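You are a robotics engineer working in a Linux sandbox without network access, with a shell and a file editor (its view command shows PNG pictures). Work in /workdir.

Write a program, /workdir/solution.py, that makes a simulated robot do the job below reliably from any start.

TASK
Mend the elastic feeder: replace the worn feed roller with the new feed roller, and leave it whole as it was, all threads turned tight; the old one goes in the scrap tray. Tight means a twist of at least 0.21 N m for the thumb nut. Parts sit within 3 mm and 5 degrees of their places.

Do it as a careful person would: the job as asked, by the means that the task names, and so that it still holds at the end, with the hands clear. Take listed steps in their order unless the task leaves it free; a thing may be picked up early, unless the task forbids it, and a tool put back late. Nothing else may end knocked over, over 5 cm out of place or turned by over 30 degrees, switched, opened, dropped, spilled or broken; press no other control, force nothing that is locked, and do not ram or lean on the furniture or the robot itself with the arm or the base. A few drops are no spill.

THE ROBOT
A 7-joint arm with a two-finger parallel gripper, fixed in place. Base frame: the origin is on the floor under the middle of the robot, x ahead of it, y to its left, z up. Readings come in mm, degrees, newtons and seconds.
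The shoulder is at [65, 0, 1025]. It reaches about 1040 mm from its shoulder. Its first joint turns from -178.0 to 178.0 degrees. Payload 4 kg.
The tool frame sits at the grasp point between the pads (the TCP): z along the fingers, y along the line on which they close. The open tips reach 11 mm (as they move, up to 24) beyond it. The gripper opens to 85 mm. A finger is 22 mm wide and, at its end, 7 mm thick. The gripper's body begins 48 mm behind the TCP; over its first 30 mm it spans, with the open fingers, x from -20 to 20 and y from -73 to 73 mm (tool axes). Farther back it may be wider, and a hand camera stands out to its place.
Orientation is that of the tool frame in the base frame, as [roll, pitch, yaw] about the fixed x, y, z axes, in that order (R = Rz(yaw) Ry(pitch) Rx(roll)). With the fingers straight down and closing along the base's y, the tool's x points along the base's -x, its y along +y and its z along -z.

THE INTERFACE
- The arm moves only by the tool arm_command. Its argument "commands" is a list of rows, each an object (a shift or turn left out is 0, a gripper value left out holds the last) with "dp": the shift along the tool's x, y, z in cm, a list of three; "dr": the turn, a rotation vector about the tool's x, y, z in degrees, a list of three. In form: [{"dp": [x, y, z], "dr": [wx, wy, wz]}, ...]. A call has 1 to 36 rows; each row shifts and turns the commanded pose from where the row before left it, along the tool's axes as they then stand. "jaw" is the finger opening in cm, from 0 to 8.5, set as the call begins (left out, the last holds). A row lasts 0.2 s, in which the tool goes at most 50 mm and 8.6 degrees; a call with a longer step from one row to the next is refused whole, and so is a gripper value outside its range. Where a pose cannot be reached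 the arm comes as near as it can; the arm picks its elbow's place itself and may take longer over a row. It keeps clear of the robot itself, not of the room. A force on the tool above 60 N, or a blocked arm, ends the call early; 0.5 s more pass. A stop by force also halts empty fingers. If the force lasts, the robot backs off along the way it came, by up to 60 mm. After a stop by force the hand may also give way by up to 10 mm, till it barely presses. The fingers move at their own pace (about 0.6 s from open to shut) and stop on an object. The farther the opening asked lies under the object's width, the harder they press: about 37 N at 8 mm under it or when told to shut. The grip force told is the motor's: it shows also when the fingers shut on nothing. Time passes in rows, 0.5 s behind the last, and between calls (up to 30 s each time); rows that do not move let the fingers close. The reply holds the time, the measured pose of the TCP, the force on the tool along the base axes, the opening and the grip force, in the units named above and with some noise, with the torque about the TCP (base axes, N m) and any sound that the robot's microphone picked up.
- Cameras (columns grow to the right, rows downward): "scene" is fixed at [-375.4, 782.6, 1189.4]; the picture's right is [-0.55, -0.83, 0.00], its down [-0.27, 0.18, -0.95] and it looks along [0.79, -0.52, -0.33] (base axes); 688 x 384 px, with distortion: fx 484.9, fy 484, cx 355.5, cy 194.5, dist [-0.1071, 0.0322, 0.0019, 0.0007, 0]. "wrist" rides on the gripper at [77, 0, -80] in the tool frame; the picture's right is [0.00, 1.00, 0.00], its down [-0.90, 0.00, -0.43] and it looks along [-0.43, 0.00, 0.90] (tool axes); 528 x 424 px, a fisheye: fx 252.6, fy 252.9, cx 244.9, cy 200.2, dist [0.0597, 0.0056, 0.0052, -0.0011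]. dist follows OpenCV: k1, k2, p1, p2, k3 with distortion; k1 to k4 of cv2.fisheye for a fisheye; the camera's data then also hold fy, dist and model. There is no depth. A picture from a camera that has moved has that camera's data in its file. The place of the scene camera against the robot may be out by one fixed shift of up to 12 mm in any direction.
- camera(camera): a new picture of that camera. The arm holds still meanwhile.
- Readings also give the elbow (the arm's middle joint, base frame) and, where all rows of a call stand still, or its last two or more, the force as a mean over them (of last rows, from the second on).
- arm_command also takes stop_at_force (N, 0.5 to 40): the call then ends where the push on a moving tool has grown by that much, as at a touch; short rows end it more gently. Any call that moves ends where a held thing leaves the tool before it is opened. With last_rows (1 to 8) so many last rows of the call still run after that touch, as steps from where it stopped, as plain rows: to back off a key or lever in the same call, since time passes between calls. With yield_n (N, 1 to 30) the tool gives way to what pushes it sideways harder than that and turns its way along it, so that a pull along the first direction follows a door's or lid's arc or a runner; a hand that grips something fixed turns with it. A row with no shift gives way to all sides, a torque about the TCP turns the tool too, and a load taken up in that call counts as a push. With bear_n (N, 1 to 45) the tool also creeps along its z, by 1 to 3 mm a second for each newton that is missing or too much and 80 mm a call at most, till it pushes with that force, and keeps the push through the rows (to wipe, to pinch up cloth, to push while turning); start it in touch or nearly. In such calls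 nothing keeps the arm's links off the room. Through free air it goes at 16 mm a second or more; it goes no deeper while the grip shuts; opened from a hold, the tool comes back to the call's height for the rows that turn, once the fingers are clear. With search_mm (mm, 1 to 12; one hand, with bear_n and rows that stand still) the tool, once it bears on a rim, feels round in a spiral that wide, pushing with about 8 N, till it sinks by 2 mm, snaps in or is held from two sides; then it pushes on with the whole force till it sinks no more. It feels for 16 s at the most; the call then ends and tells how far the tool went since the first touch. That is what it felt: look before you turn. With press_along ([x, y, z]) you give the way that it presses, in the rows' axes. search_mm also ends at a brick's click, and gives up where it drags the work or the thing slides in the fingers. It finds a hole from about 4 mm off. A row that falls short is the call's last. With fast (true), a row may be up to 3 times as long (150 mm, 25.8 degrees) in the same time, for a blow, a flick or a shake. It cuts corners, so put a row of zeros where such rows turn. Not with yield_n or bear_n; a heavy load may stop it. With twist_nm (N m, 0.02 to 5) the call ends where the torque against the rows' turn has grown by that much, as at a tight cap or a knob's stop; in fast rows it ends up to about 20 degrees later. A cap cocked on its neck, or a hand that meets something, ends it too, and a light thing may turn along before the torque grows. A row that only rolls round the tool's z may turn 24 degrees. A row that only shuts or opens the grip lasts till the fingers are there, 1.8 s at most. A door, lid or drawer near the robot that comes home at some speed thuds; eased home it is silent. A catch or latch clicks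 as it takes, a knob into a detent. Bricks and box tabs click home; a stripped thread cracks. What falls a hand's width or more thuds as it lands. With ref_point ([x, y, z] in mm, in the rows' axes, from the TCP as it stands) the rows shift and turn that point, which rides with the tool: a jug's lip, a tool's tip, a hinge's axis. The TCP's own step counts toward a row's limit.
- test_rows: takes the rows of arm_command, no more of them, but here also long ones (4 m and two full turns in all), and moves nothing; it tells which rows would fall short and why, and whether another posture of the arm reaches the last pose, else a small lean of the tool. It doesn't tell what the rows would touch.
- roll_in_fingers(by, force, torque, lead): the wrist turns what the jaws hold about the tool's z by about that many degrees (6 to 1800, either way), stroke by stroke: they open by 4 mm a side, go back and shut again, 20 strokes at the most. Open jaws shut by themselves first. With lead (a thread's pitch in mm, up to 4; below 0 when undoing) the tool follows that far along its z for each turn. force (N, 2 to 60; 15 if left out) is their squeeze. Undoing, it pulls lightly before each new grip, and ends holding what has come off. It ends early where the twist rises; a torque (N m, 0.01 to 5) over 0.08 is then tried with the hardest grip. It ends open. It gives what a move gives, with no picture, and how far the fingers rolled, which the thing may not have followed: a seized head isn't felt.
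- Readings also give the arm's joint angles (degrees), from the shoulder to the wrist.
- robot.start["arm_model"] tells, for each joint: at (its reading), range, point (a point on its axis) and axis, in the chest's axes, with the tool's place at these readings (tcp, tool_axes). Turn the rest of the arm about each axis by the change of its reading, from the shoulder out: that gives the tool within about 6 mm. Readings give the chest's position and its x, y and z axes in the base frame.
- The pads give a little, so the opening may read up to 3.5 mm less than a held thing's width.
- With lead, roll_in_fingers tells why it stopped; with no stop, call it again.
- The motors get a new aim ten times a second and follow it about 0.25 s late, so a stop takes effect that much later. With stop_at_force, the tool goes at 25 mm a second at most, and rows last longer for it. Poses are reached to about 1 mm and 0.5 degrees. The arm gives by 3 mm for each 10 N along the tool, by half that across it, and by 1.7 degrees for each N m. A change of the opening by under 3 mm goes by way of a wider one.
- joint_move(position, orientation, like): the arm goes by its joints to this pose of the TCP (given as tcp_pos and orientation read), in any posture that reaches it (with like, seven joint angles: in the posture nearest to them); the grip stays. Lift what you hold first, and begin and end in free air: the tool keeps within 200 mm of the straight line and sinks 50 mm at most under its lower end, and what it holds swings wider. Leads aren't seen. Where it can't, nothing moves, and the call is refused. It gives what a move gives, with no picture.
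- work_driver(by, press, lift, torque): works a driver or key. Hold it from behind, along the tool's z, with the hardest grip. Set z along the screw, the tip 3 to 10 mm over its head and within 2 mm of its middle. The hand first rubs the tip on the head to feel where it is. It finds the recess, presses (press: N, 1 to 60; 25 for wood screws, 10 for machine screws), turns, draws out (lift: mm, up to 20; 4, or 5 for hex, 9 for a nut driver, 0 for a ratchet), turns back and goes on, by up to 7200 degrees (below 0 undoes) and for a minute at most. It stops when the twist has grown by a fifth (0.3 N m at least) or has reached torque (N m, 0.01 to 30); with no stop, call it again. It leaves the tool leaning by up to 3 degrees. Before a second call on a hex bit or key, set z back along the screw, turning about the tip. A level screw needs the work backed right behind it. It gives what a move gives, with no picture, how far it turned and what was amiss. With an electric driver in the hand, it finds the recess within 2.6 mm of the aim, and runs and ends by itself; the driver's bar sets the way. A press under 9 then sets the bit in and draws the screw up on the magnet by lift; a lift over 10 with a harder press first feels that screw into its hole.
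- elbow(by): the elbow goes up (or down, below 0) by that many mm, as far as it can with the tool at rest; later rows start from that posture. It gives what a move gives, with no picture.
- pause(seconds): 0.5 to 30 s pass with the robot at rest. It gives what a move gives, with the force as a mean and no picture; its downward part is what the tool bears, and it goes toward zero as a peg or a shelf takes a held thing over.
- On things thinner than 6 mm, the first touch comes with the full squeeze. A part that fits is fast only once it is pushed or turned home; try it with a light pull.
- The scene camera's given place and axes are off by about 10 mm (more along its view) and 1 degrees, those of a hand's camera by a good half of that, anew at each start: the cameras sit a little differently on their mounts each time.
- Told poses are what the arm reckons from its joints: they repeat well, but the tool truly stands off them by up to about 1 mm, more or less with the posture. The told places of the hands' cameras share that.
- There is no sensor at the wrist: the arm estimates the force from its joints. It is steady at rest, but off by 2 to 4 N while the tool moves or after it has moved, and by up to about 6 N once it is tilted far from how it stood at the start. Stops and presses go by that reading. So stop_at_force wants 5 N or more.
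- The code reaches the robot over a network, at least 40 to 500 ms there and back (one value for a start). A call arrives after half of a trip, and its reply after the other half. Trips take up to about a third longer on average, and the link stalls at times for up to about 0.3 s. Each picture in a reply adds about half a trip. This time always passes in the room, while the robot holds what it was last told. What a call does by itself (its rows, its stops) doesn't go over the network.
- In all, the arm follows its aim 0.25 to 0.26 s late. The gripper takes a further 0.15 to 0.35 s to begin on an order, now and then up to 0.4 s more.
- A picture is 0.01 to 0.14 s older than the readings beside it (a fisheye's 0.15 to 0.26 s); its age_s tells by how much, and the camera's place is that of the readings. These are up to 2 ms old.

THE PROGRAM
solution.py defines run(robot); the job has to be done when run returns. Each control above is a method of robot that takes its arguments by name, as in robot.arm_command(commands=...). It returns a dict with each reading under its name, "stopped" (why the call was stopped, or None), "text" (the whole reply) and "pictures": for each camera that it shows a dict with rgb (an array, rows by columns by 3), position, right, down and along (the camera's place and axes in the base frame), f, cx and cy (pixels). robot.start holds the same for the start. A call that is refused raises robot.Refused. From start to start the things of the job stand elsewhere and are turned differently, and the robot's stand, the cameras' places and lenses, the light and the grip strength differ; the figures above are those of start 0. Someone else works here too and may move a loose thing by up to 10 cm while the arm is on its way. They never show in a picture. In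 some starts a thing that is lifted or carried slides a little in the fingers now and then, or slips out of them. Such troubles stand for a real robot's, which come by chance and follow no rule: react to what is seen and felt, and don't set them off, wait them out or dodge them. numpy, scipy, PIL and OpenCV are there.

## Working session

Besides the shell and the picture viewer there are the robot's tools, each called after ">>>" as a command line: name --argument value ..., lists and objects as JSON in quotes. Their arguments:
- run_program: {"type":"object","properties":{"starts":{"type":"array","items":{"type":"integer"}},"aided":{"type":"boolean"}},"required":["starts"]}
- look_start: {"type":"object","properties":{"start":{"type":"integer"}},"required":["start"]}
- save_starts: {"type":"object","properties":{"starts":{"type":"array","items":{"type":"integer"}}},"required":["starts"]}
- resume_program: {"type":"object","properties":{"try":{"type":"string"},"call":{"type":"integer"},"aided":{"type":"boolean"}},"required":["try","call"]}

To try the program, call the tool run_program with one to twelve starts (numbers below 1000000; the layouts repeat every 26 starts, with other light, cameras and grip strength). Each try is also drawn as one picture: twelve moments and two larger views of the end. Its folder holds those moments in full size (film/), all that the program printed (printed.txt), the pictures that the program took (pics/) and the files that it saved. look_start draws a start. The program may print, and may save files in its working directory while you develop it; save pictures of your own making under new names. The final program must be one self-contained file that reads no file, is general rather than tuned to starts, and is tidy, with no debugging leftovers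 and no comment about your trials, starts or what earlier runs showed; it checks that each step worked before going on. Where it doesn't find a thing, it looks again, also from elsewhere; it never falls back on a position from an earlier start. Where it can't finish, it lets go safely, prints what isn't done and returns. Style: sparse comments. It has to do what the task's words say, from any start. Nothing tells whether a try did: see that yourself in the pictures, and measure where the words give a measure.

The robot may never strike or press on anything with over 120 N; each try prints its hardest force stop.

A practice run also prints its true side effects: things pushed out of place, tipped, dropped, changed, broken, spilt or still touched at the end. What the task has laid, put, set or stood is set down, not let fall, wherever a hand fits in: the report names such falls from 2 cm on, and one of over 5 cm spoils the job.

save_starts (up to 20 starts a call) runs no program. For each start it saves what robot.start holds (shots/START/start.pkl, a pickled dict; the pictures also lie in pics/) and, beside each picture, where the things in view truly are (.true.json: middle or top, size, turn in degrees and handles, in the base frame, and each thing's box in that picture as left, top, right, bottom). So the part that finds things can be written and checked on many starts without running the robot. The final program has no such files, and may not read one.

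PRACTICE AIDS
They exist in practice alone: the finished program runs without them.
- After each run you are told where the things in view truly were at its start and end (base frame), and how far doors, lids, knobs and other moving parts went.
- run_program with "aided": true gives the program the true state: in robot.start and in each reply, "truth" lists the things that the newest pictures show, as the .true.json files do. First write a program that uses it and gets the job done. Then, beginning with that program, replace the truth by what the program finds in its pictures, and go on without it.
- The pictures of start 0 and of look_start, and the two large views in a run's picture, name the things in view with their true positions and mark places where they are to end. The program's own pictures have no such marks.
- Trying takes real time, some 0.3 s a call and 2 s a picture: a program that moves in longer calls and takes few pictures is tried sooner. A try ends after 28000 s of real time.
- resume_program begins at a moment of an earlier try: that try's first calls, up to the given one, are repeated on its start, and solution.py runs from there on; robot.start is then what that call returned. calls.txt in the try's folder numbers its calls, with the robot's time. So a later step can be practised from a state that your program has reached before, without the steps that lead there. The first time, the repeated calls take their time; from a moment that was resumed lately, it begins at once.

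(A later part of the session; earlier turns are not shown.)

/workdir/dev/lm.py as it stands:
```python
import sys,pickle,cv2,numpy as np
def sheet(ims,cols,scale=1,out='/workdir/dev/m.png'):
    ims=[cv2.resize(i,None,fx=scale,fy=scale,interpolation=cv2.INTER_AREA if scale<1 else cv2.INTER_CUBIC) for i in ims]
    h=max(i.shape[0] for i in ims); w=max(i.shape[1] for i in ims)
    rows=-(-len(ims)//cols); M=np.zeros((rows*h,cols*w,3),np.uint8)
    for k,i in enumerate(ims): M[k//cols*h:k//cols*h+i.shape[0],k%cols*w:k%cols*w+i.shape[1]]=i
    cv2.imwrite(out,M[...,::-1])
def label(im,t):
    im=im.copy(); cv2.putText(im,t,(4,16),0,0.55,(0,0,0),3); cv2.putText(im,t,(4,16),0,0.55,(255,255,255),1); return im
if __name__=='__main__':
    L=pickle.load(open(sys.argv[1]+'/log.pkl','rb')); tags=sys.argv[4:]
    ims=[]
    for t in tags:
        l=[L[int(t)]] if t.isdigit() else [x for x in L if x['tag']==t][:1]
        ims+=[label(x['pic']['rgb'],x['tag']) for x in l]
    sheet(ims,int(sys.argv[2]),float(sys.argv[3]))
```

>>> run_program --starts '[91,92,93,94,96,98]' --aided true

```text
start 91: the program ran to its end; ended at 928 s after 348 calls; force stops 0; side effects: none; picture: runs/054_start91/film.png
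truly, at the start (base frame, mm): elastic feeder base middle [384.0, 357.0, 754.0], turned -19.0 degrees; feed roller middle [611.0, 189.0, 719.0], turned 165.0 degrees; pinch roller middle [404.0, 351.0, 735.0], turned -19.0 degrees; bearing plate middle [384.0, 357.0, 758.0], turned -19.0 degrees; gear middle [365.0, 364.0, 768.0], turned -19.0 degrees; gear middle [404.0, 351.0, 768.0], turned -11.0 degrees; top plate middle [384.0, 357.0, 781.0], turned -19.0 degrees; hand wheel middle [365.0, 364.0, 794.0], turned -19.0 degrees; thumb nut middle [310.0, 382.0, 792.0], turned -19.0 degrees; thumb nut middle [458.0, 332.0, 792.0], turned -19.0 degrees; worn feed roller middle [365.0, 364.0, 735.0], turned -19.0 degrees; scrap top [677.0, 74.0, 708.0], turned 22.0 degrees; scrap tray middle [677.0, 74.0, 720.0], turned 22.0 degrees
truly, at the end (base frame, mm): elastic feeder base middle [384.0, 357.0, 754.0], turned -18.0 degrees; feed roller middle [365.0, 364.0, 735.0], turned 135.0 degrees; pinch roller middle [404.0, 350.0, 735.0], turned -18.0 degrees; bearing plate middle [385.0, 357.0, 758.0], turned -18.0 degrees; top plate middle [384.0, 358.0, 781.0], turned -18.0 degrees; hand wheel middle [365.0, 363.0, 794.0], turned -19.0 degrees; thumb nut middle [310.0, 381.0, 792.0], turned -49.0 degrees; thumb nut middle [458.0, 332.0, 792.0], turned -43.0 degrees; worn feed roller middle [678.0, 74.0, 723.0], turned 11.0 degrees; scrap top [678.0, 74.0, 708.0], turned 22.0 degrees; iron plug middle [233.0, 502.0, 725.0], turned 135.0 degrees; poly mailer middle [649.0, 550.0, 734.0], its own corners [[883.0, 492.0, 733.0], [614.0, 787.0, 735.0], [415.0, 608.0, 733.0], [685.0, 313.0, 733.0]], 100% lying open; banded mailer bundle middle [651.0, 552.0, 718.0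], turned 131.0 degrees
The feeder is mended.

start 92: the program ran to its end; ended at 1003 s after 352 calls; force stops 0; side effects: none; picture: runs/054_start92/film.png
truly, at the start (base frame, mm): elastic feeder base middle [678.0, -82.0, 754.0], turned -80.0 degrees; feed roller middle [428.0, -271.0, 719.0], turned -102.0 degrees; pinch roller middle [681.0, -102.0, 735.0], turned -80.0 degrees; bearing plate middle [678.0, -82.0, 758.0], turned -80.0 degrees; top plate middle [678.0, -82.0, 781.0], turned -80.0 degrees; hand wheel middle [674.0, -62.0, 794.0], turned -80.0 degrees; thumb nut middle [665.0, -5.0, 792.0], turned -80.0 degrees; thumb nut middle [691.0, -159.0, 792.0], turned -80.0 degrees; worn feed roller middle [674.0, -62.0, 735.0], turned -80.0 degrees; scrap top [315.0, -328.0, 708.0], turned 153.0 degrees; iron plug middle [820.0, 85.0, 725.0], turned 45.0 degrees
truly, at the end (base frame, mm): elastic feeder base middle [678.0, -82.0, 754.0], turned -80.0 degrees; feed roller middle [674.0, -62.0, 735.0], turned 153.0 degrees; pinch roller middle [681.0, -102.0, 735.0], turned -80.0 degrees; bearing plate middle [678.0, -82.0, 758.0], turned -80.0 degrees; top plate middle [678.0, -83.0, 781.0], turned -81.0 degrees; hand wheel middle [675.0, -62.0, 794.0], turned -80.0 degrees; thumb nut middle [664.0, -5.0, 792.0], turned -125.0 degrees; thumb nut middle [691.0, -159.0, 792.0], turned -110.0 degrees; worn feed roller middle [315.0, -329.0, 723.0], turned -50.0 degrees; scrap top [315.0, -328.0, 708.0], turned 153.0 degrees; iron plug middle [820.0, 85.0, 725.0], turned 45.0 degrees; poly mailer middle [868.0, -331.0, 734.0], its own corners [[810.0, -565.0, 733.0], [1105.0, -296.0, 735.0], [926.0, -97.0, 733.0],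 [631.0, -366.0, 733.0]], 100% lying open; banded mailer bundle middle [870.0, -333.0, 718.0], turned 41.0 degrees
The feeder is mended.

start 93: the program ran to its end; ended at 1007 s after 357 calls; force stops 0; side effects: none; picture: runs/054_start93/film.png
truly, at the start (base frame, mm): elastic feeder base middle [490.0, 330.0, 754.0], turned -92.0 degrees; feed roller middle [437.0, 148.0, 719.0], turned -106.0 degrees; pinch roller middle [489.0, 310.0, 735.0], turned -92.0 degrees; bearing plate middle [490.0, 330.0, 758.0], turned -92.0 degrees; top plate middle [490.0, 330.0, 781.0], turned -92.0 degrees; hand wheel middle [490.0, 351.0, 794.0], turned -92.0 degrees; thumb nut middle [493.0, 408.0, 792.0], turned -92.0 degrees; thumb nut middle [486.0, 253.0, 792.0], turned -92.0 degrees; worn feed roller middle [490.0, 351.0, 735.0], turned -92.0 degrees; scrap top [510.0, 40.0, 708.0], turned -90.0 degrees; scrap tray middle [510.0, 40.0, 720.0], turned -90.0 degrees; leaflet middle [487.0, -274.0, 837.0], turned -83.0 degrees
truly, at the end (base frame, mm): elastic feeder base middle [490.0, 330.0, 754.0], turned -92.0 degrees; feed roller middle [491.0, 351.0, 735.0], turned 12.0 degrees; pinch roller middle [489.0, 310.0, 735.0], turned -92.0 degrees; bearing plate middle [490.0, 331.0, 758.0], turned -92.0 degrees; top plate middle [490.0, 330.0, 781.0], turned -92.0 degrees; hand wheel middle [491.0, 351.0, 794.0], turned -92.0 degrees; thumb nut middle [493.0, 408.0, 792.0], turned -30.0 degrees; thumb nut middle [487.0, 252.0, 792.0], turned -93.0 degrees; worn feed roller middle [511.0, 40.0, 723.0], turned 177.0 degrees; scrap top [510.0, 40.0, 708.0], turned -90.0 degrees; scrap tray middle [510.0, 40.0, 720.0], turned -90.0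 degrees; poly mailer middle [798.0, 480.0, 734.0], its own corners [[922.0, 273.0, 733.0], [941.0, 673.0, 735.0], [674.0, 687.0, 733.0], [655.0, 287.0, 733.0]], 100% lying open; banded mailer bundle middle [800.0, 480.0, 718.0], turned 86.0 degrees
The feeder is mended.

start 94: the program ran to its end; ended at 1057 s after 378 calls; force stops 0; side effects: none; picture: runs/054_start94/film.png
truly, at the start (base frame, mm): elastic feeder base middle [658.0, -227.0, 754.0], turned -165.0 degrees; feed roller middle [554.0, -390.0, 719.0], turned -110.0 degrees; pinch roller middle [638.0, -232.0, 735.0], turned -165.0 degrees; bearing plate middle [658.0, -227.0, 758.0], turned -165.0 degrees; top plate middle [658.0, -227.0, 781.0], turned -165.0 degrees; hand wheel middle [678.0, -221.0, 794.0], turned -165.0 degrees; thumb nut middle [733.0, -206.0, 792.0], turned -165.0 degrees; thumb nut middle [583.0, -248.0, 792.0], turned -165.0 degrees; worn feed roller middle [678.0, -221.0, 735.0], turned -165.0 degrees; scrap top [398.0, -247.0, 708.0], turned -52.0 degrees; scrap tray middle [398.0, -247.0, 720.0], turned -52.0 degrees
truly, at the end (base frame, mm): elastic feeder base middle [658.0, -227.0, 754.0], turned -165.0 degrees; feed roller middle [677.0, -222.0, 735.0], turned -51.0 degrees; pinch roller middle [638.0, -232.0, 735.0], turned -165.0 degrees; bearing plate middle [658.0, -227.0, 758.0], turned -165.0 degrees; top plate middle [658.0, -227.0, 781.0], turned -165.0 degrees; hand wheel middle [678.0, -221.0, 794.0], turned -174.0 degrees; thumb nut middle [733.0, -206.0, 792.0], turned -103.0 degrees; thumb nut middle [583.0, -247.0, 792.0], turned -116.0 degrees; worn feed roller middle [397.0, -246.0, 723.0], turned 166.0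 degrees; scrap top [398.0, -247.0, 708.0], turned -52.0 degrees; poly mailer middle [939.0, -331.0, 734.0], its own corners [[881.0, -565.0, 733.0], [1176.0, -296.0, 735.0], [997.0, -97.0, 733.0], [702.0, -366.0, 733.0]], 100% lying open; scrap tray middle [398.0, -247.0, 720.0], turned -52.0 degrees; banded mailer bundle middle [940.0, -332.0, 718.0], turned 41.0 degrees; iron plug middle [891.0, 85.0, 725.0], turned 45.0 degrees
The feeder is mended.

start 96: the program ran to its end; ended at 115 s after 41 calls; force stops 0; side effects: none; picture: runs/054_start96/film.png
truly, at the start (base frame, mm): elastic feeder base middle [358.0, -588.0, 754.0], turned -157.0 degrees; feed roller middle [49.0, -482.0, 719.0], turned 43.0 degrees; pinch roller middle [339.0, -596.0, 735.0], turned -157.0 degrees; bearing plate middle [358.0, -588.0, 758.0], turned -157.0 degrees; gear middle [376.0, -580.0, 768.0], turned -157.0 degrees; gear middle [339.0, -596.0, 768.0], turned -149.0 degrees; top plate middle [358.0, -588.0, 781.0], turned -157.0 degrees; hand wheel middle [376.0, -580.0, 794.0], turned -157.0 degrees; thumb nut middle [429.0, -557.0, 792.0], turned -157.0 degrees; thumb nut middle [286.0, -618.0, 792.0], turned -157.0 degrees; worn feed roller middle [376.0, -580.0, 735.0], turned -157.0 degrees; scrap top [91.0, -602.0, 708.0], turned -10.0 degrees; iron plug middle [640.0, -570.0, 725.0], turned 0.0 degrees
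truly, at the end (base frame, mm): elastic feeder base middle [358.0, -588.0, 754.0], turned -157.0 degrees; feed roller middle [49.0, -482.0, 719.0], turned 43.0 degrees; pinch roller middle [339.0, -596.0, 735.0], turned -157.0 degrees; bearing plate middle [358.0, -588.0, 758.0], turned -157.0 degrees; gear middle [376.0, -580.0, 768.0], turned -157.0 degrees; gear middle [339.0, -596.0, 768.0], turned -149.0 degrees; top plate middle [358.0, -588.0, 781.0], turned -157.0 degrees; hand wheel middle [376.0, -580.0, 794.0], turned -157.0 degrees; thumb nut middle [429.0, -557.0, 792.0], turned -157.0 degrees; thumb nut middle [286.0, -618.0, 792.0], turned -157.0 degrees; worn feed roller middle [376.0, -580.0, 735.0], turned -157.0 degrees; scrap top [91.0, -602.0, 708.0], turned -10.0 degrees
Stopped: the scrap tray is not to be found. Not done: find the feeder, the new roller and the tray; take off the hand wheel; take off the thumb nut; take off the thumb nut; take off the top plate; take off the gear; take off the gear; take off the bearing plate; put the worn roller in the tray; fit the new feed roller; fit the bearing plate; fit the gear; fit the gear; fit the top plate; fit the thumb nut; fit the thumb nut; fit the hand wheel; put the feeder back in its place

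start 98: the program ran to its end; ended at 1007 s after 346 calls; force stops 0; side effects: none; picture: runs/054_start98/film.png
truly, at the start (base frame, mm): elastic feeder base middle [629.0, -57.0, 754.0], turned -120.0 degrees; feed roller middle [431.0, -111.0, 719.0], turned -90.0 degrees; pinch roller middle [619.0, -75.0, 735.0], turned -120.0 degrees; bearing plate middle [629.0, -57.0, 758.0], turned -120.0 degrees; gear middle [640.0, -39.0, 768.0], turned -120.0 degrees; gear middle [619.0, -75.0, 768.0], turned -112.0 degrees; top plate middle [629.0, -57.0, 781.0], turned -120.0 degrees; hand wheel middle [640.0, -39.0, 794.0], turned -120.0 degrees; thumb nut middle [668.0, 11.0, 792.0], turned -120.0 degrees; thumb nut middle [590.0, -125.0, 792.0], turned -120.0 degrees; worn feed roller middle [640.0, -39.0, 735.0], turned -120.0 degrees; scrap top [424.0, -297.0, 708.0], turned -135.0 degrees
truly, at the end (base frame, mm): elastic feeder base middle [629.0, -57.0, 754.0], turned -120.0 degrees; pinch roller middle [619.0, -75.0, 735.0], turned -120.0 degrees; bearing plate middle [630.0, -57.0, 758.0], turned -120.0 degrees; top plate middle [630.0, -57.0, 781.0], turned -120.0 degrees; hand wheel middle [640.0, -39.0, 794.0], turned -120.0 degrees; thumb nut middle [668.0, 11.0, 792.0], turned -43.0 degrees; thumb nut middle [591.0, -125.0, 792.0], turned -71.0 degrees; worn feed roller middle [427.0, -300.0, 723.0], turned 135.0 degrees; scrap top [424.0, -297.0, 708.0], turned -135.0 degrees; poly mailer middle [939.0, -189.0, 734.0], its own corners [[881.0, -423.0, 733.0], [1176.0, -154.0, 735.0], [997.0, 44.0, 733.0], [702.0, -225.0, 733.0]], 100% lying open; banded mailer bundle middle [940.0, -191.0, 718.0], turned 41.0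 degrees; scrap tray middle [424.0, -297.0, 720.0], turned -135.0 degrees; iron plug middle [891.0, 226.0, 725.0], turned 45.0 degrees
The feeder is mended.
```

```bash
cd /workdir && cut -c1-230 runs/054_start96/dbg.txt | grep -v "move n=" | head -70; grep -E "new feed|!!!" runs/054_start98/dbg.txt | cut -c1-200; cat dev/pics.py
```

```text
===== find the feeder, the new roller and the tray real 0
  1 1 prepare/jaws n=1 jaw=0.0 [431.5, -329.9, 990.6] [-180.0, 0.0, 180.0] F [0.0, 0.8, -1.3] w 0.0 j7 -133   
     # mat_azimuth -65 
  3 10 find_feeder/survey/swing  [389.1, -227.2, 1025.1] [-179.9, -14.3, -34.7] F [1.3, 0.3, 0.7] w 0.0 j7 -1   
  5 pic find_feeder/survey/look
  6 13 find_feeder/survey/swing  [231.1, -361.9, 1025.3] [-179.9, -14.2, -64.5] F [2.1, 1.5, 0.0] w 0.0 j7 -0   
  8 pic find_feeder/survey/look
  9 17 find_feeder/survey/swing  [27.4, -398.3, 1025.1] [-179.9, -14.1, -94.4] F [0.3, 1.1, -1.3] w 0.0 j7 0   
 11 pic find_feeder/survey/look
     # sight_feeder q0.69 [ 364.1 -592.5  702.6] (6s)
 14 pic calibrate/close_views/look
 16 pic calibrate/close_views/look
 18 pic calibrate/close_views/look
 20 pic calibrate/close_views/look
 22 pic calibrate/close_views/look
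     # fit_mount q0.63 mount [ 70.4   5.  -79.6] feeder [ 357.4 -587.3  704.6] -156.9 true [358.0, -588.0, 754.0] err [-0.6  0.7  1.1] yaw -157.0/-156.9 tilt 0 
 24 pic prepare/calibrate/look
 25 53 prepare/calibrate n=34 sf=6 [328.2, -600.2, 808.6] [180.0, 0.0, 23.3] F [-0.2, 0.5, 1.4] w 0.0 j7 79 stopped in row 26: the force on the tool changed by as much as was asked; the commanded pose now lies on the row's line,  
     # fit_mount q0.64 mount [ 70.4   4.9 -78.8] feeder [ 357.4 -587.3  703.7] -156.9 true [358.0, -588.0, 754.0] err [-0.6  0.7  0.2] yaw -157.0/-156.9 tilt 0 
     # ranked 0.25 []
 28 69 prepare/survey/swing  [132.0, -393.3, 1025.1] [179.9, -13.8, -79.4] F [1.1, 0.7, 0.5] w 0.0 j7 -1   
 30 pic prepare/survey/look
 31 73 prepare/survey/swing  [319.6, -304.0, 1024.9] [179.9, -14.0, -49.8] F [1.3, -0.7, -1.6] w 0.0 j7 -2   
 33 pic prepare/survey/look
     # ranked 0.25 []
 34 87 prepare/survey/swing  [-138.1, -347.7, 1024.6] [-179.9, -14.1, -119.5] F [2.5, 0.0, -0.5] w 0.0 j7 2   
 36 pic prepare/survey/look
 37 91 prepare/survey/swing  [231.9, -361.0, 1025.0] [179.9, -13.9, -64.4] F [0.5, 0.2, -0.5] w 0.0 j7 -2   
 38 94 prepare/survey/swing  [454.0, -66.0, 1024.6] [179.9, -14.2, -9.4] F [0.9, -0.8, -0.9] w 0.0 j7 -3   
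 40 pic prepare/survey/look
     # ranked 0.25 []
!!!!! Stopped: the scrap tray is not to be found. Not done: find the feeder, the new roller and the tray; take off the hand wheel; take off the thumb nut; take off the thumb nut; take off the top plate; take off the gear; take off
 41 115 withdraw n=2 jaw=8.5 [454.8, -66.8, 1025.1] [180.0, -0.1, -9.6] F [1.0, 0.7, -0.3] w 85.3 j7 -4   
===== fit the new feed roller real 1121
     # recognise new feed roller q0.78 [ 431.4 -110.8  703.9] true [431.0, -111.0, 719.0] err [ 0.4  0.2 -0.1] yaw -90.0/0.0 tilt 0 
     # see_grasp new feed roller q0.78 off [-1.   0.   0.6] rot [0. 0. 0.] true [639.0, -40.0, 838.0] err [ 0.2 -0.4 -1.7] yaw -15.0/60.1 tilt 0 
     # recognise new feed roller q0.62 [640.1 -38.8 719.4] true [640.0, -39.0, 735.0] err [ 0.1  0.2 -0.6] yaw -15.0/-119.9 tilt 0 
!!!!! The feeder is mended.
import sys,pickle,cv2,numpy as np
sys.path.insert(0,'/workdir/dev')
from lm import sheet,label
def calls(run):
    L=[]
    with open('/workdir/runs/%s/calls.pkl'%run,'rb') as f:
        try:
            while True: L.append(pickle.load(f))
        except EOFError: pass
    return L
if __name__=='__main__':
    # pics.py cols scale crop(x0,y0,x1,y1|-) run:n,n ...
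    cols,scale=int(sys.argv[1]),float(sys.argv[2]); c=None if sys.argv[3]=='-' else list(map(int,sys.argv[3].split(',')))
    ims=[]
    for a in sys.argv[4:]:
        run,ns=a.split(':'); L=calls(run)
        for n in map(int,ns.split(',')):
            im=L[n]['reply']['pictures']['wrist']['rgb']
            if c: im=im[c[1]:c[3],c[0]:c[2]]
            im=cv2.resize(np.ascontiguousarray(im),None,fx=scale,fy=scale,interpolation=cv2.INTER_CUBIC if scale>1 else cv2.INTER_AREA)
            ims.append(label(im,'%s:%d'%(run[4:],n)))
    sheet(ims,cols)
```

```bash
cd /workdir && cat src/a_geometry.py src/b_vision.py
```

```text
"""Replaces the worn feed roller of the elastic feeder. Lengths in mm, angles in degrees."""
from functools import partial
from itertools import chain, islice

import cv2
import numpy as np
from scipy import ndimage
from scipy.optimize import least_squares
from scipy.spatial.transform import Rotation

UP = np.array([0.0, 0.0, 1.0])
inv = np.linalg.inv
norm = np.linalg.norm

SHOULDER = np.array([60.0, 0.0, 1025.0])
ARM_LENGTH, HAND_LENGTH = 735.0, 309.5
REACH = 705.0           # from the shoulder's axis, with the fingers straight down
DOWN = np.diag([1.0, -1.0, -1.0, 1.0])


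class Failed(Exception):
    """The job cannot be finished."""


class Mishap(Exception):
    """A step went wrong and may be tried again."""


class Blocked(Mishap):
    """The hand was stopped on its way."""


class Missed(Mishap):
    """The fingers did not close on the part."""


# ---------------------------------------------------------------- poses (4 x 4)

def pose(shift=(0, 0, 0), turn=(0, 0, 0)):
    m = np.eye(4)
    m[:3, :3] = Rotation.from_rotvec(turn, degrees=True).as_matrix()
    m[:3, 3] = shift
    return m


def upright(place, yaw):
    return pose(place, (0, 0, yaw))


def apply(m, points):
    return points @ m[:3, :3].T + m[:3, 3]


def turn_of(m):
    return Rotation.from_matrix(m[:3, :3]).as_rotvec(degrees=True)


def yaw_of(m):
    return np.degrees(np.arctan2(m[1, 0], m[0, 0]))


def raised(m, by):
    return pose(UP * by) @ m


def tilt_of(m):
    return np.degrees(np.arccos(min(1.0, abs(m[2, 2]))))


def wrap(angle, period=360):
    return (angle + period / 2) % period - period / 2


def heading(angle):
    return np.array([np.cos(np.radians(angle)), np.sin(np.radians(angle)), 0.0])


def gap(a, b):
    return np.hypot(a[0] - b[0], a[1] - b[1])


def azimuth(place):
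    return np.degrees(np.arctan2(place[..., 1] - SHOULDER[1], place[..., 0] - SHOULDER[0]))


def finger_reach(opening):
    return np.interp(opening, [0, 30, 40, 52.5, 65, 85], [24.3, 23.9, 22.8, 20.8, 18.1, 11.3])


# ---------------------------------------------------------------- shapes
# An edge is an array of (point, tangent); a solid is (centre, half sizes, is it round).

def ring(radius, z, u=0.0, count=None):
    a = np.linspace(0, 2 * np.pi, count or max(20, int(radius * 2.4)), endpoint=False)
    c, s, o = np.cos(a), np.sin(a), 0 * a
    return np.stack([np.c_[u + radius * c, radius * s, o + z], np.c_[-s, c, o]], 1)


def rim(a, b, z, corner, v=0.0):
    sides = []
    for s in (-1, 1):
        sides += [[(x, v + s * b, z), (-s, 0, 0)] for x in np.linspace(corner - a, a - corner, int(a / 2))]
        sides += [[(s * a, v + y, z), (0, s, 0)] for y in np.linspace(corner - b, b - corner, int(b / 1.5))]
    return np.array(sides, float)


def teeth(z):
    return np.concatenate([ring(21.7, z, count=48)[::2], ring(19.3, z, count=48)[1::2]])


def rod(radius, low, high, u=0.0):
    return np.array([u, 0, (low + high) / 2]), np.array([radius, radius, (high - low) / 2]), True


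def block(low, high):
    return np.add(low, high) / 2, np.abs(np.subtract(high, low)) / 2, False


def hand_solids(opening):
    y, tip = opening / 2, finger_reach(opening)
    solids = [block((-22, -45, -100), (22, 45, -53))]
    for s in (-1, 1):
        solids += [block((-12.5, s * (y - 0.7), tip - 42), (12.5, s * (y + 10), tip + 1.5)),
                   block((-15, s * (y + 4), tip - 50), (15, s * (y + 24), tip - 26)),
                   block((-19, s * max(y - 8, 14), -60), (19, s * 80, tip - 43))]
    return solids


def hidden(points, eye, solids):
    """Which points lie behind one of the solids, seen from the eye."""
    ray = eye - points
    ray[np.abs(ray) < 1e-6] = 1e-6
    out = np.zeros(len(points), bool)
    for centre, half, is_round in solids:
        p = points - centre
        t0, t1 = (-half - p) / ray, (half - p) / ray
        enter, leave = np.minimum(t0, t1).max(1), np.maximum(t0, t1).min(1)
        if is_round:
            a, b = (ray[:, :2] ** 2).sum(1), (p[:, :2] * ray[:, :2]).sum(1)
            root = np.sqrt(np.maximum(b * b - a * ((p[:, :2] ** 2).sum(1) - half[0] ** 2), 0))
            enter, leave = np.maximum(enter, (-b - root) / a), np.minimum(leave, (-b + root) / a)
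        out |= np.minimum(leave, 1) > np.maximum(enter, 0) + 1e-6
    return out


def admits(bodies, tool, opening):
    """Whether the fingers can come down to this pose past the (pose, solids) given."""
    y, tip = opening / 2, finger_reach(opening)
    points = apply(tool, np.array([(x, side * (y + out), tip - 26 * (out > 12)) for x in np.linspace(-16, 16, 6)
                                   for out in (-2, 5, 12, 18, 24) for side in (-1, 1)]))
    return not any(hidden(apply(inv(m), points), UP * 1e5, solids).any() for m, solids in bodies)


class Kind:
    """A flat-topped thing, with its origin in the middle of its underside.

    top: the edges of its top face, the outline first; foot: the lower outline of its wall;
    bite: how far above its underside the finger tips hold it; pitch: the turn that leaves it alike;
    hub: the radius and height of the boss that it stands on.
    """

    def __init__(self, size, colour, top, foot=None, bite=1.5, pitch=None, hub=(0.0, 0.0)):
        self.length, self.width, self.height = size
        self.round = self.length == self.width
        self.colour, self.top, self.foot, self.pitch = colour, top, foot, pitch
        self.hub_radius, self.hub = hub
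        face = (ring(self.width / 2, 0, count=32) if self.round else top[0])[:, 0] * (1, 1, 0)
        self.corners = np.r_[face + UP * self.hub, face + UP * self.height]
        half = np.array([self.length / 2 + 1, self.width / 2 + 1, self.height / 2 - 0.6])
        self.solids = [(UP * self.height / 2, half, self.round)]
        self.bite, self.depth = bite, bite + finger_reach(self.width)

    def inverted(self):
        top = [ring(self.width / 2 - 0.2, self.height - self.hub), ring(self.hub_radius, self.height), ring(4.3, self.height)]
        return Kind((self.length, self.width, self.height), self.colour, top, ring(self.width / 2 - 0.4, 0, count=len(top[0])))


def plate(colour, post_hole):
    holes = np.concatenate([ring(post_hole if abs(u) > 50 else 4.6, 8, u) for u in (-78, -20.5, 20.5, 78)])
    return Kind((190, 52, 8), colour, [rim(95, 26, 8, 7), holes], rim(95, 26, 0, 7), 1.0, 180)


def roller(colour):
    return Kind((40, 40, 30), colour, [ring(19.75, 30), ring(10.7, 30.6), ring(4.3, 30)], bite=17.0)


WHEEL = Kind((44, 44, 18), 'red', [ring(21.7, 18), ring(4.4, 18)], ring(21.5, 3.6, count=52), 2.0, hub=(8.8, 3.6))
NUT = Kind((30, 30, 15), 'brass', [ring(15, 14.9), ring(4.35, 14.8)], ring(14.8, 4.8, count=36), 2.0, hub=(8.0, 4.8))
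GEAR = Kind((40, 40, 12), 'pale', [teeth(12), ring(4.15, 12)], pitch=15)
TOP_PLATE, BEARING_PLATE = plate('green', 4.6), plate('pale', 7.2)
NEW_ROLLER, WORN_ROLLER, PINCH_ROLLER = roller('black'), roller('brown'), roller('red')
BASE = Kind((200, 112, 16), 'green', [rim(99.9, 55.8, 15.7, 4), rim(85.3, 9.15, 16.2, 2, -43)],
            rim(99.9, 55.8, 0.8, 4), pitch=360)
TRAY = Kind((120, 100, 32), 'yellow', [rim(60, 50, 32, 9)], rim(60, 50, 0, 9), pitch=180)
SHAFTS = [rod(4, 16, 101, -20.5), rod(4, 16, 79, 20.5)] + [
    rod(r, 16, z, u) for u in (-78, 78) for r, z in ((12, 50), (7, 73), (4, 96))]


# ---------------------------------------------------------------- vision

# How far a pose may be off along x, y and z, and about them.
FLAT, TIPPED = (4, 4, 0.4, 0.3, 0.3, 4), (6, 6, 6, 12, 12, 4)
ON_SHAFT, IN_FINGERS = (0.7, 0.7, 3, 1, 1, 0.4), (6, 0.4, 6, 0.2, 5, 1)


def tints(rgb):
    rgb = rgb + 6.0
    return np.log(rgb[..., 0] / rgb[..., 1]), np.log(rgb[..., 2] / rgb[..., 1]), rgb.max(-1)


def balanced(rgb):
    """The picture without its colour cast, judged by the blue mat."""
    red, blue, light = tints(cv2.GaussianBlur(rgb, (0, 0), 1.5)[::3, ::3])
    mat = (red < -0.12) & (blue - red > 0.25) & (light > 40)
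    if mat.mean() < 0.04:
        return rgb
    cast = np.clip([np.median(red[mat]) + 0.46, 0, np.median(blue[mat]) - 0.15], -0.15, 0.15)
    return rgb * np.exp(-cast).astype(np.float32)


class View:
    """A picture, with the camera's pose and the hand that stands in it."""

    def __init__(self, picture, camera, tool=None, opening=85.0):
        self.picture, self.camera, self.tool, self.opening = picture, camera, tool, opening
        self.rgb = balanced(cv2.GaussianBlur(picture['rgb'].astype(np.float32), (0, 0), 0.7))

    def project(self, points, camera=None):
        pic, k = self.picture, self.picture['dist']
        q = apply(inv(self.camera if camera is None else camera), points)
        if pic.get('model') == 'fisheye':
            r = np.hypot(q[..., 0], q[..., 1]) + 1e-9
            t = np.arctan2(r, q[..., 2])
            scale = t * np.polyval([k[3], k[2], k[1], k[0], 1], t * t) / r
            x, y, inside = q[..., 0] * scale, q[..., 1] * scale, t < 1.12
        else:
            depth = np.maximum(q[..., 2], 1e-3)
            a, b = q[..., 0] / depth, q[..., 1] / depth
            r2 = np.minimum(a * a + b * b, 2)
            scale = np.polyval([k[4], k[1], k[0], 1], r2)
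            x = a * scale + 2 * k[2] * a * b + k[3] * (r2 + 2 * a * a)
            y = b * scale + 2 * k[3] * a * b + k[2] * (r2 + 2 * b * b)
            inside = r2 < 1.2
        uv = np.stack([pic['f'] * x + pic['cx'], pic.get('fy', pic['f']) * y + pic['cy']], -1)
        uv[~inside] = -1000
        return uv

    def sees(self, points, bodies=()):
        """Which points are in the picture and not behind the hand or the (pose, solids) given."""
        flat = points.reshape(-1, 3)
        uv = self.project(flat)
        seen = ((uv > 3) & (uv < np.array(self.rgb.shape[1::-1]) - 4)).all(1)
        if self.tool is not None:
            bodies = [*bodies, (self.tool, hand_solids(self.opening))]
        for m, solids in bodies:
            back = inv(m)
            seen[seen] = ~hidden(apply(back, flat[seen]), apply(back, self.camera[:3, 3]), solids)
        return seen.reshape(points.shape[:-1])

    def faces(self, plane):
        eye = apply(inv(plane), self.camera[:3, 3])
        return eye[2] > 0.3 * norm(eye)

    def edges_of(self, kind, place, bodies=()):
        """The kind's edges that show at this place, in its own frame, with the number of each one's group."""
        edges = [*kind.top, *([] if kind.foot is None else [kind.foot])]
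        use = [np.ones(len(e), bool) for e in edges]
        if kind.foot is not None:
            ray = apply(inv(place), self.camera[:3, 3]) - kind.foot[:, 0]
            facing = (np.cross(kind.foot[:, 1], UP) * ray).sum(1)
            wall = (kind.top[0][0, 0, 2] - kind.foot[0, 0, 2]) * self.picture['f'] * facing / (ray * ray).sum(1)
            use[0], use[-1] = (wall < 0.5) | (wall > 3.5), wall >= 0.5
        group = np.concatenate([np.full(len(e), i) for i, e in enumerate(edges)])
        edges = np.concatenate(edges)
        use = np.concatenate(use) & self.sees(apply(place, edges[:, 0]), bodies)
        return edges[use], group[use]

    def outline_of(self, kind, place, bodies=()):
        """The edges of the kind's silhouette at this place, in its own frame."""
        uv = self.project(apply(place, kind.corners)).astype(np.float32)
        loop = kind.corners[cv2.convexHull(uv, returnPoints=False)[:, 0]]
        edges = [(a + t * (b - a), (b - a) / norm(b - a)) for a, b in zip(loop, np.roll(loop, -1, 0)) if norm(b - a) > 0.1
                 for t in np.arange(1.4, norm(b - a), 2.8) / norm(b - a)]
        edges = np.reshape(edges, (-1, 2, 3))
        return edges[self.sees(apply(place, edges[:, 0]), bodies)]

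    def sample(self, uv):
        return cv2.remap(self.rgb, uv.astype(np.float32), None, cv2.INTER_LINEAR)

    def edge_shifts(self, uv, normal, reach):
        """For each point the step along its normal to the best edge near by, and its strength."""
        steps = np.arange(-reach - 1, reach + 1.1, 0.5)
        line = uv[:, None] + steps[:, None] * normal[:, None]
        along = normal[:, None, ::-1] * (1, -1)
        profile = sum(self.sample(line + t * along) for t in (-0.8, 0, 0.8)) / 3
        slope = norm(profile[:, 2:] - profile[:, :-2], axis=2)
        left, mid, right = slope[:, :-2], slope[:, 1:-1], slope[:, 2:]
        strength = mid / (profile[:, 2:-2].mean(2) + 30)
        strength = strength / np.hypot(strength, 0.15) * ((mid >= left) & (mid > right))
        best = np.argmax(strength * np.exp(-0.5 * (steps[2:-2] / reach) ** 2), 1)
        at = np.arange(len(uv)), best
        peak = 0.25 * (left[at] - right[at]) / np.minimum(left[at] - 2 * mid[at] + right[at], -1e-6)
        return steps[2:-2][best] + np.clip(peak, -0.25, 0.25), strength[at]


def colour_mask(rgb, colour):
    red, blue, light = tints(rgb)
    return {'mat': lambda: (red < -0.2) & (blue > 0.05) & (blue < 0.45) & (light > 40),
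            'green': lambda: (red < -0.06) & (blue < 0.05) & (blue > -0.4),
            'red': lambda: (red > 0.6) | ((red > 0.3) & (blue > -0.15)),
            'brass': lambda: (blue < -0.45) & (red > 0) & (red < 0.6),
            'yellow': lambda: (blue < -0.6) & (red > 0) & (red < 0.4),
            'pale': lambda: (red > -0.15) & (red < 0.3) & (blue > -0.4) & (blue < 0.2) & (light > 45),
            'brown': lambda: (red > -0.1) & (red < 0.45) & (blue > -0.5) & (red - blue > 0.11) & (light < 210),
            'black': lambda: (np.abs(red) < 0.3) & (np.abs(blue) < 0.3) & (light < 85)}[colour]()


def fit_edges(shots, model, spread, reaches, start=None):
    """Fits model edges to pictures.

    shots: (view, edges in the body's frame); model(x): a (camera, body) pair of poses for each
    shot; spread: how far each parameter may be from zero. Gives x and how well each edge was found.
    """
    spread = np.asarray(spread, float)
    x = np.zeros(len(spread)) if start is None else start

    def pixels(x, step=0.0):
        return [view.project(apply(body, edges[:, 0] + step * edges[:, 1]), camera)
                for (view, edges), (camera, body) in zip(shots, model(x))]

    for reach in reaches:
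        found = []
        for (view, _), uv, ahead in zip(shots, pixels(x), pixels(x, 0.2)):
            normal = (ahead - uv)[:, ::-1] * (1, -1)
            normal /= norm(normal, axis=1, keepdims=True) + 1e-9
            found.append((normal, *view.edge_shifts(uv, normal, reach)))
        normal, shift, strength = map(np.concatenate, zip(*found))
        uv = np.concatenate(pixels(x))
        slopes = np.stack([((np.concatenate(pixels(x + d)) - uv) * normal).sum(1) / 0.01
                           for d in 0.01 * np.eye(len(x))], 1).clip(-50, 50)
        step = np.zeros(len(x))
        for scale in np.geomspace(reach, max(0.6, reach / 4), 5):
            weight = 0.5 * strength ** 2 / (1 + ((shift - slopes @ step) / scale) ** 2) ** 2
            step = np.linalg.solve(slopes.T @ (weight[:, None] * slopes) + np.diag(spread ** -2),
                                   slopes.T @ (weight * shift) - x / spread ** 2)
        x = x + step
    return x, strength * np.exp(-0.5 * (shift - slopes @ step) ** 2)


def ground_grid(centre, span, step):
    g = np.arange(-span, span + step / 2, step)
    return np.dstack([*np.meshgrid(centre[0] + g, centre[1] + g, indexing='ij'), np.zeros((len(g), len(g)))])


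def correlate(image, kernel):
    return cv2.filter2D(image.astype(np.float32), -1, kernel.astype(np.float32), borderType=cv2.BORDER_CONSTANT)


def on_face(kind, x, y):
    if kind.round:
        r = np.hypot(x, y)
        return (r < kind.width / 2 - 2) & (r > (12 if kind.height > 25 else 6))
    inside = (np.abs(x) < kind.length / 2 - 2) & (np.abs(y) < kind.width / 2 - 2)
    return inside & (y > -33) if kind is BASE else inside


def face_maps(view, kind, grid, bodies):
    """The picture laid on a level grid: the grain of its edges (two maps) and the kind's colour."""
    flat = view.sample(view.project(grid))
    seen = cv2.resize(view.sees(grid[::3, ::3], bodies).astype(np.uint8), grid.shape[:2])
    seen = cv2.erode(seen, np.ones((3, 3)))
    dx, dy = (g / (flat.mean(2, keepdims=True) + 30) for g in np.gradient(flat, axis=(0, 1)))
    gain = seen / ((dx * dx + dy * dy).sum(2) + 0.06 ** 2)
    return (gain * (dx * dx - dy * dy).sum(2), gain * (2 * dx * dy).sum(2),
            colour_mask(flat, kind.colour) * seen + 0.5 * (1 - seen))


def face_score(maps, kind, place, half, step):
    grain = np.zeros((2, 2 * half + 1, 2 * half + 1))
    for edges in kind.top:
        tangent = edges[:, 1] @ place[:3, :3].T
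        twice = 2 * np.arctan2(tangent[:, 1], tangent[:, 0])
        cell = tuple(np.round(apply(place, edges[:, 0])[:, :2] / step).astype(int).T + half)
        for kernel, part in zip(grain, (np.cos(twice), np.sin(twice))):
            np.add.at(kernel, cell, -part / len(edges) / len(kind.top))
    local = apply(inv(place), ground_grid((0, 0), half * step, step))
    face = on_face(kind, local[..., 0], local[..., 1])
    edge = sum(correlate(m, cv2.GaussianBlur(k, (0, 0), 0.6)) for m, k in zip(maps, grain))
    return edge * correlate(maps[2], face / face.sum())


def peaks(score, grid, apart, count):
    for _ in range(count):
        if score.max() > 0.08:
            cell = np.unravel_index(score.argmax(), score.shape)
            score = score * (norm(grid - grid[cell], axis=2) >= apart)
            yield cell


def matches(view, items, plane, span, turns, bodies=(), count=3):
    """Poses on the plane, within span of its origin, where the top faces of the (kind, seat) items match the picture."""
    size = max(abs(seat[0, 3]) + np.hypot(kind.length, 0 if kind.round else kind.width) / 2 for kind, seat in items)
    step = float(np.clip(norm((view.camera - plane)[:3, 3]) / 230, 0.6, 1.6)) * (1 if size < 30 else 1.5)
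    half = int(size / step) + 5
    grid = ground_grid((0, 0), span + half * step, step)
    maps = [face_maps(view, kind, apply(plane, grid + UP * (seat[2, 3] + kind.height)), bodies) for kind, seat in items]
    best, best_turn = np.zeros(grid.shape[:2]), np.zeros(grid.shape[:2])
    for turn in turns:
        score = np.mean([face_score(m, kind, upright((0, 0, 0), turn) @ seat, half, step)
                         for m, (kind, seat) in zip(maps, items)], 0)
        best_turn[score > best] = turn
        best = np.maximum(best, score)
    best[norm(grid, axis=2) > span] = 0
    return [plane @ upright(grid[cell], best_turn[cell]) for cell in peaks(best, grid, 6, count)]


def colour_share(view, kind, place, bodies=()):
    face = ground_grid((0, 0), kind.length / 2, kind.width / 16).reshape(-1, 3) + UP * kind.top[0][0, 0, 2]
    face = apply(place, face[on_face(kind, face[:, 0], face[:, 1])])
    face = face[view.sees(face, bodies)]
    return colour_mask(view.sample(view.project(face)[None]), kind.colour).mean() if len(face) > 9 else 0.0


def settle(views, kind, expected, spread, first, bodies):
    top = pose(UP * kind.height)

    def placed(x):
        return expected @ top @ pose(x[:3], x[3:]) @ inv(top)

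    place = first
    offset = inv(expected @ top) @ place @ top
    x = np.r_[offset[:3, 3], turn_of(offset)]
    for reaches in ((5, 4), (3, 2), (2, 1.5, 1.5))[len(views) == 1:]:
        shown = [(view, *view.edges_of(kind, place, bodies)) for view in views if view.faces(place @ top)]
        shots = [(view, edges) for view, edges, _ in shown if len(edges) >= 16]
        if len(shots) < min(len(views), 2):
            return place, 0.0
        x, found = fit_edges(shots, lambda x: [(view.camera, placed(x)) for view, _ in shots], spread, reaches, x)
        place = placed(x)
    group = np.concatenate([group for _, _, group in shown if len(group) >= 16])
    shares = [found[group == i].sum() / max((group == i).sum(), 0.4 * len(e) * len(shots)) for i, e in enumerate(kind.top)]
    return place, np.prod(shares) ** (1 / len(shares)) * np.mean([colour_share(view, kind, place, bodies) for view, _ in shots])


def refine(views, kind, expected, spread, first=None, bodies=()):
    """The pose near the expected one that fits best, starting at first, and how well it fits (0 to 1)."""
    first = expected if first is None else first
    spread = [*spread[:5], 0.01 if kind.round else spread[5]]

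    def at_phase(angle):
        turn = pose(turn=UP * angle)
        return settle(views, kind, expected @ turn, spread, first @ turn, bodies)

    if kind is not GEAR:
        return at_phase(0)
    wave = sum(at_phase(k * kind.pitch / 3)[1] * np.exp(2j * np.pi * k / 3) for k in range(3))
    return at_phase(np.angle(wave) / (2 * np.pi) * kind.pitch)


def sightings(view, kind, expected, span, swing=90, bodies=(), count=3):
    """Things of this kind that lie near the expected pose and in its plane, as (pose, quality)."""
    turns = [-5, 0, 5] if kind is GEAR else [0] if kind.round else np.arange(-swing, swing + 1, 3)
    firsts = matches(view, [(kind, np.eye(4))], expected, span, turns, bodies, count)
    return [refine([view], kind, first, FLAT, bodies=bodies) for first in firsts]


def patches(views, kind, centre, span, bodies, count):
    """Points, level with centre, at which the views agree on a patch of the kind's colour and size."""
    step, scores = 3.0, []
    grid = ground_grid(centre, span, step) + UP * centre[2]
    for view in views:
        colour = colour_mask(view.sample(view.project(grid)), kind.colour)
        colour[colour] = view.sees(grid[colour], bodies)
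        near, round_it = (ndimage.gaussian_filter(colour * 1.0, size * kind.width / step) for size in (0.15, 0.6))
        scores.append(near - round_it)
    return [grid[cell] for cell in peaks(np.sort(scores, 0)[-3:].mean(0), grid, kind.width / 2, count)]


def fit_outline(views, kind, place, bodies, rounds):
    """The pose near the one given, tipped any way, whose silhouette fits the views best, and how well (0 to 1)."""
    middle = pose(UP * kind.height / 2)
    spread = [4, 4, 4, 10, 10, 0.01 if kind.round else 10]

    def placed(x):
        return place @ middle @ pose(x[:3], x[3:]) @ inv(middle)

    for reaches in rounds:
        shots = [(view, edges) for view in views for edges in [view.outline_of(kind, place, bodies)] if len(edges) > 12]
        if len(shots) < 2:
            return place, 0.0
        x, found = fit_edges(shots, lambda x: [(view.camera, placed(x)) for view, _ in shots], spread, reaches)
        place = placed(x)
    inner = [view.project(apply(place, edges[:, 0] * 0.7 + middle[:3, 3] * 0.3)) for view, edges in shots]
    colour = np.concatenate([colour_mask(view.sample(uv[None]), kind.colour)[0] for (view, _), uv in zip(shots, inner)])
    shares = [share.mean() for share in np.split(found, np.cumsum([len(edges) for _, edges in shots])[:-1])]
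    return place, np.mean([*shares, min(shares), min(shares)]) * np.sqrt(colour.mean())


def tumbled(views, kind, middle, bodies):
    """A round thing that lies any way up about this middle, as (pose, quality)."""
    tips = [(0, 0), *((45, yaw) for yaw in range(0, 360, 60)), *((90, yaw) for yaw in range(0, 180, 30))]
    firsts = [upright(middle, yaw) @ pose(turn=(0, tilt, 0)) @ pose(-UP * (kind.height + kind.hub) / 2) for tilt, yaw in tips]
    rough = sorted((fit_outline(views, kind, first, bodies, [(6, 4), (4, 3)]) for first in firsts), key=lambda s: -s[1])
    return best_of(fit_outline(views, kind, place, bodies, [(3, 2), (2, 2), (2, 1.5)]) for place, _ in rough[:3])


def ranked(found, least):
    """The distinct poses among the (pose, quality) found that are good enough, the best first."""
    while best_of(found)[1] > least:
        place = best_of(found)[0]
        found = [entry for entry in found if gap(entry[0][:3, 3], place[:3, 3]) > 20]
        yield place


def best_of(found):
    return max(found, key=lambda entry: entry[1], default=(None, 0.0))
```

```bash
cd /workdir && python dev/pics.py 3 0.9 - 054_start96:8,11,30,36 054_start98:8,11
```

```text
Traceback (most recent call last):
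  File "/workdir/dev/pics.py", line 18, in <module>
    im=L[n]['reply']['pictures']['wrist']['rgb']
       ~~~~~~~~~~~~~~~~~~~~~~~~~^^^^^^^^^
KeyError: 'wrist'
```

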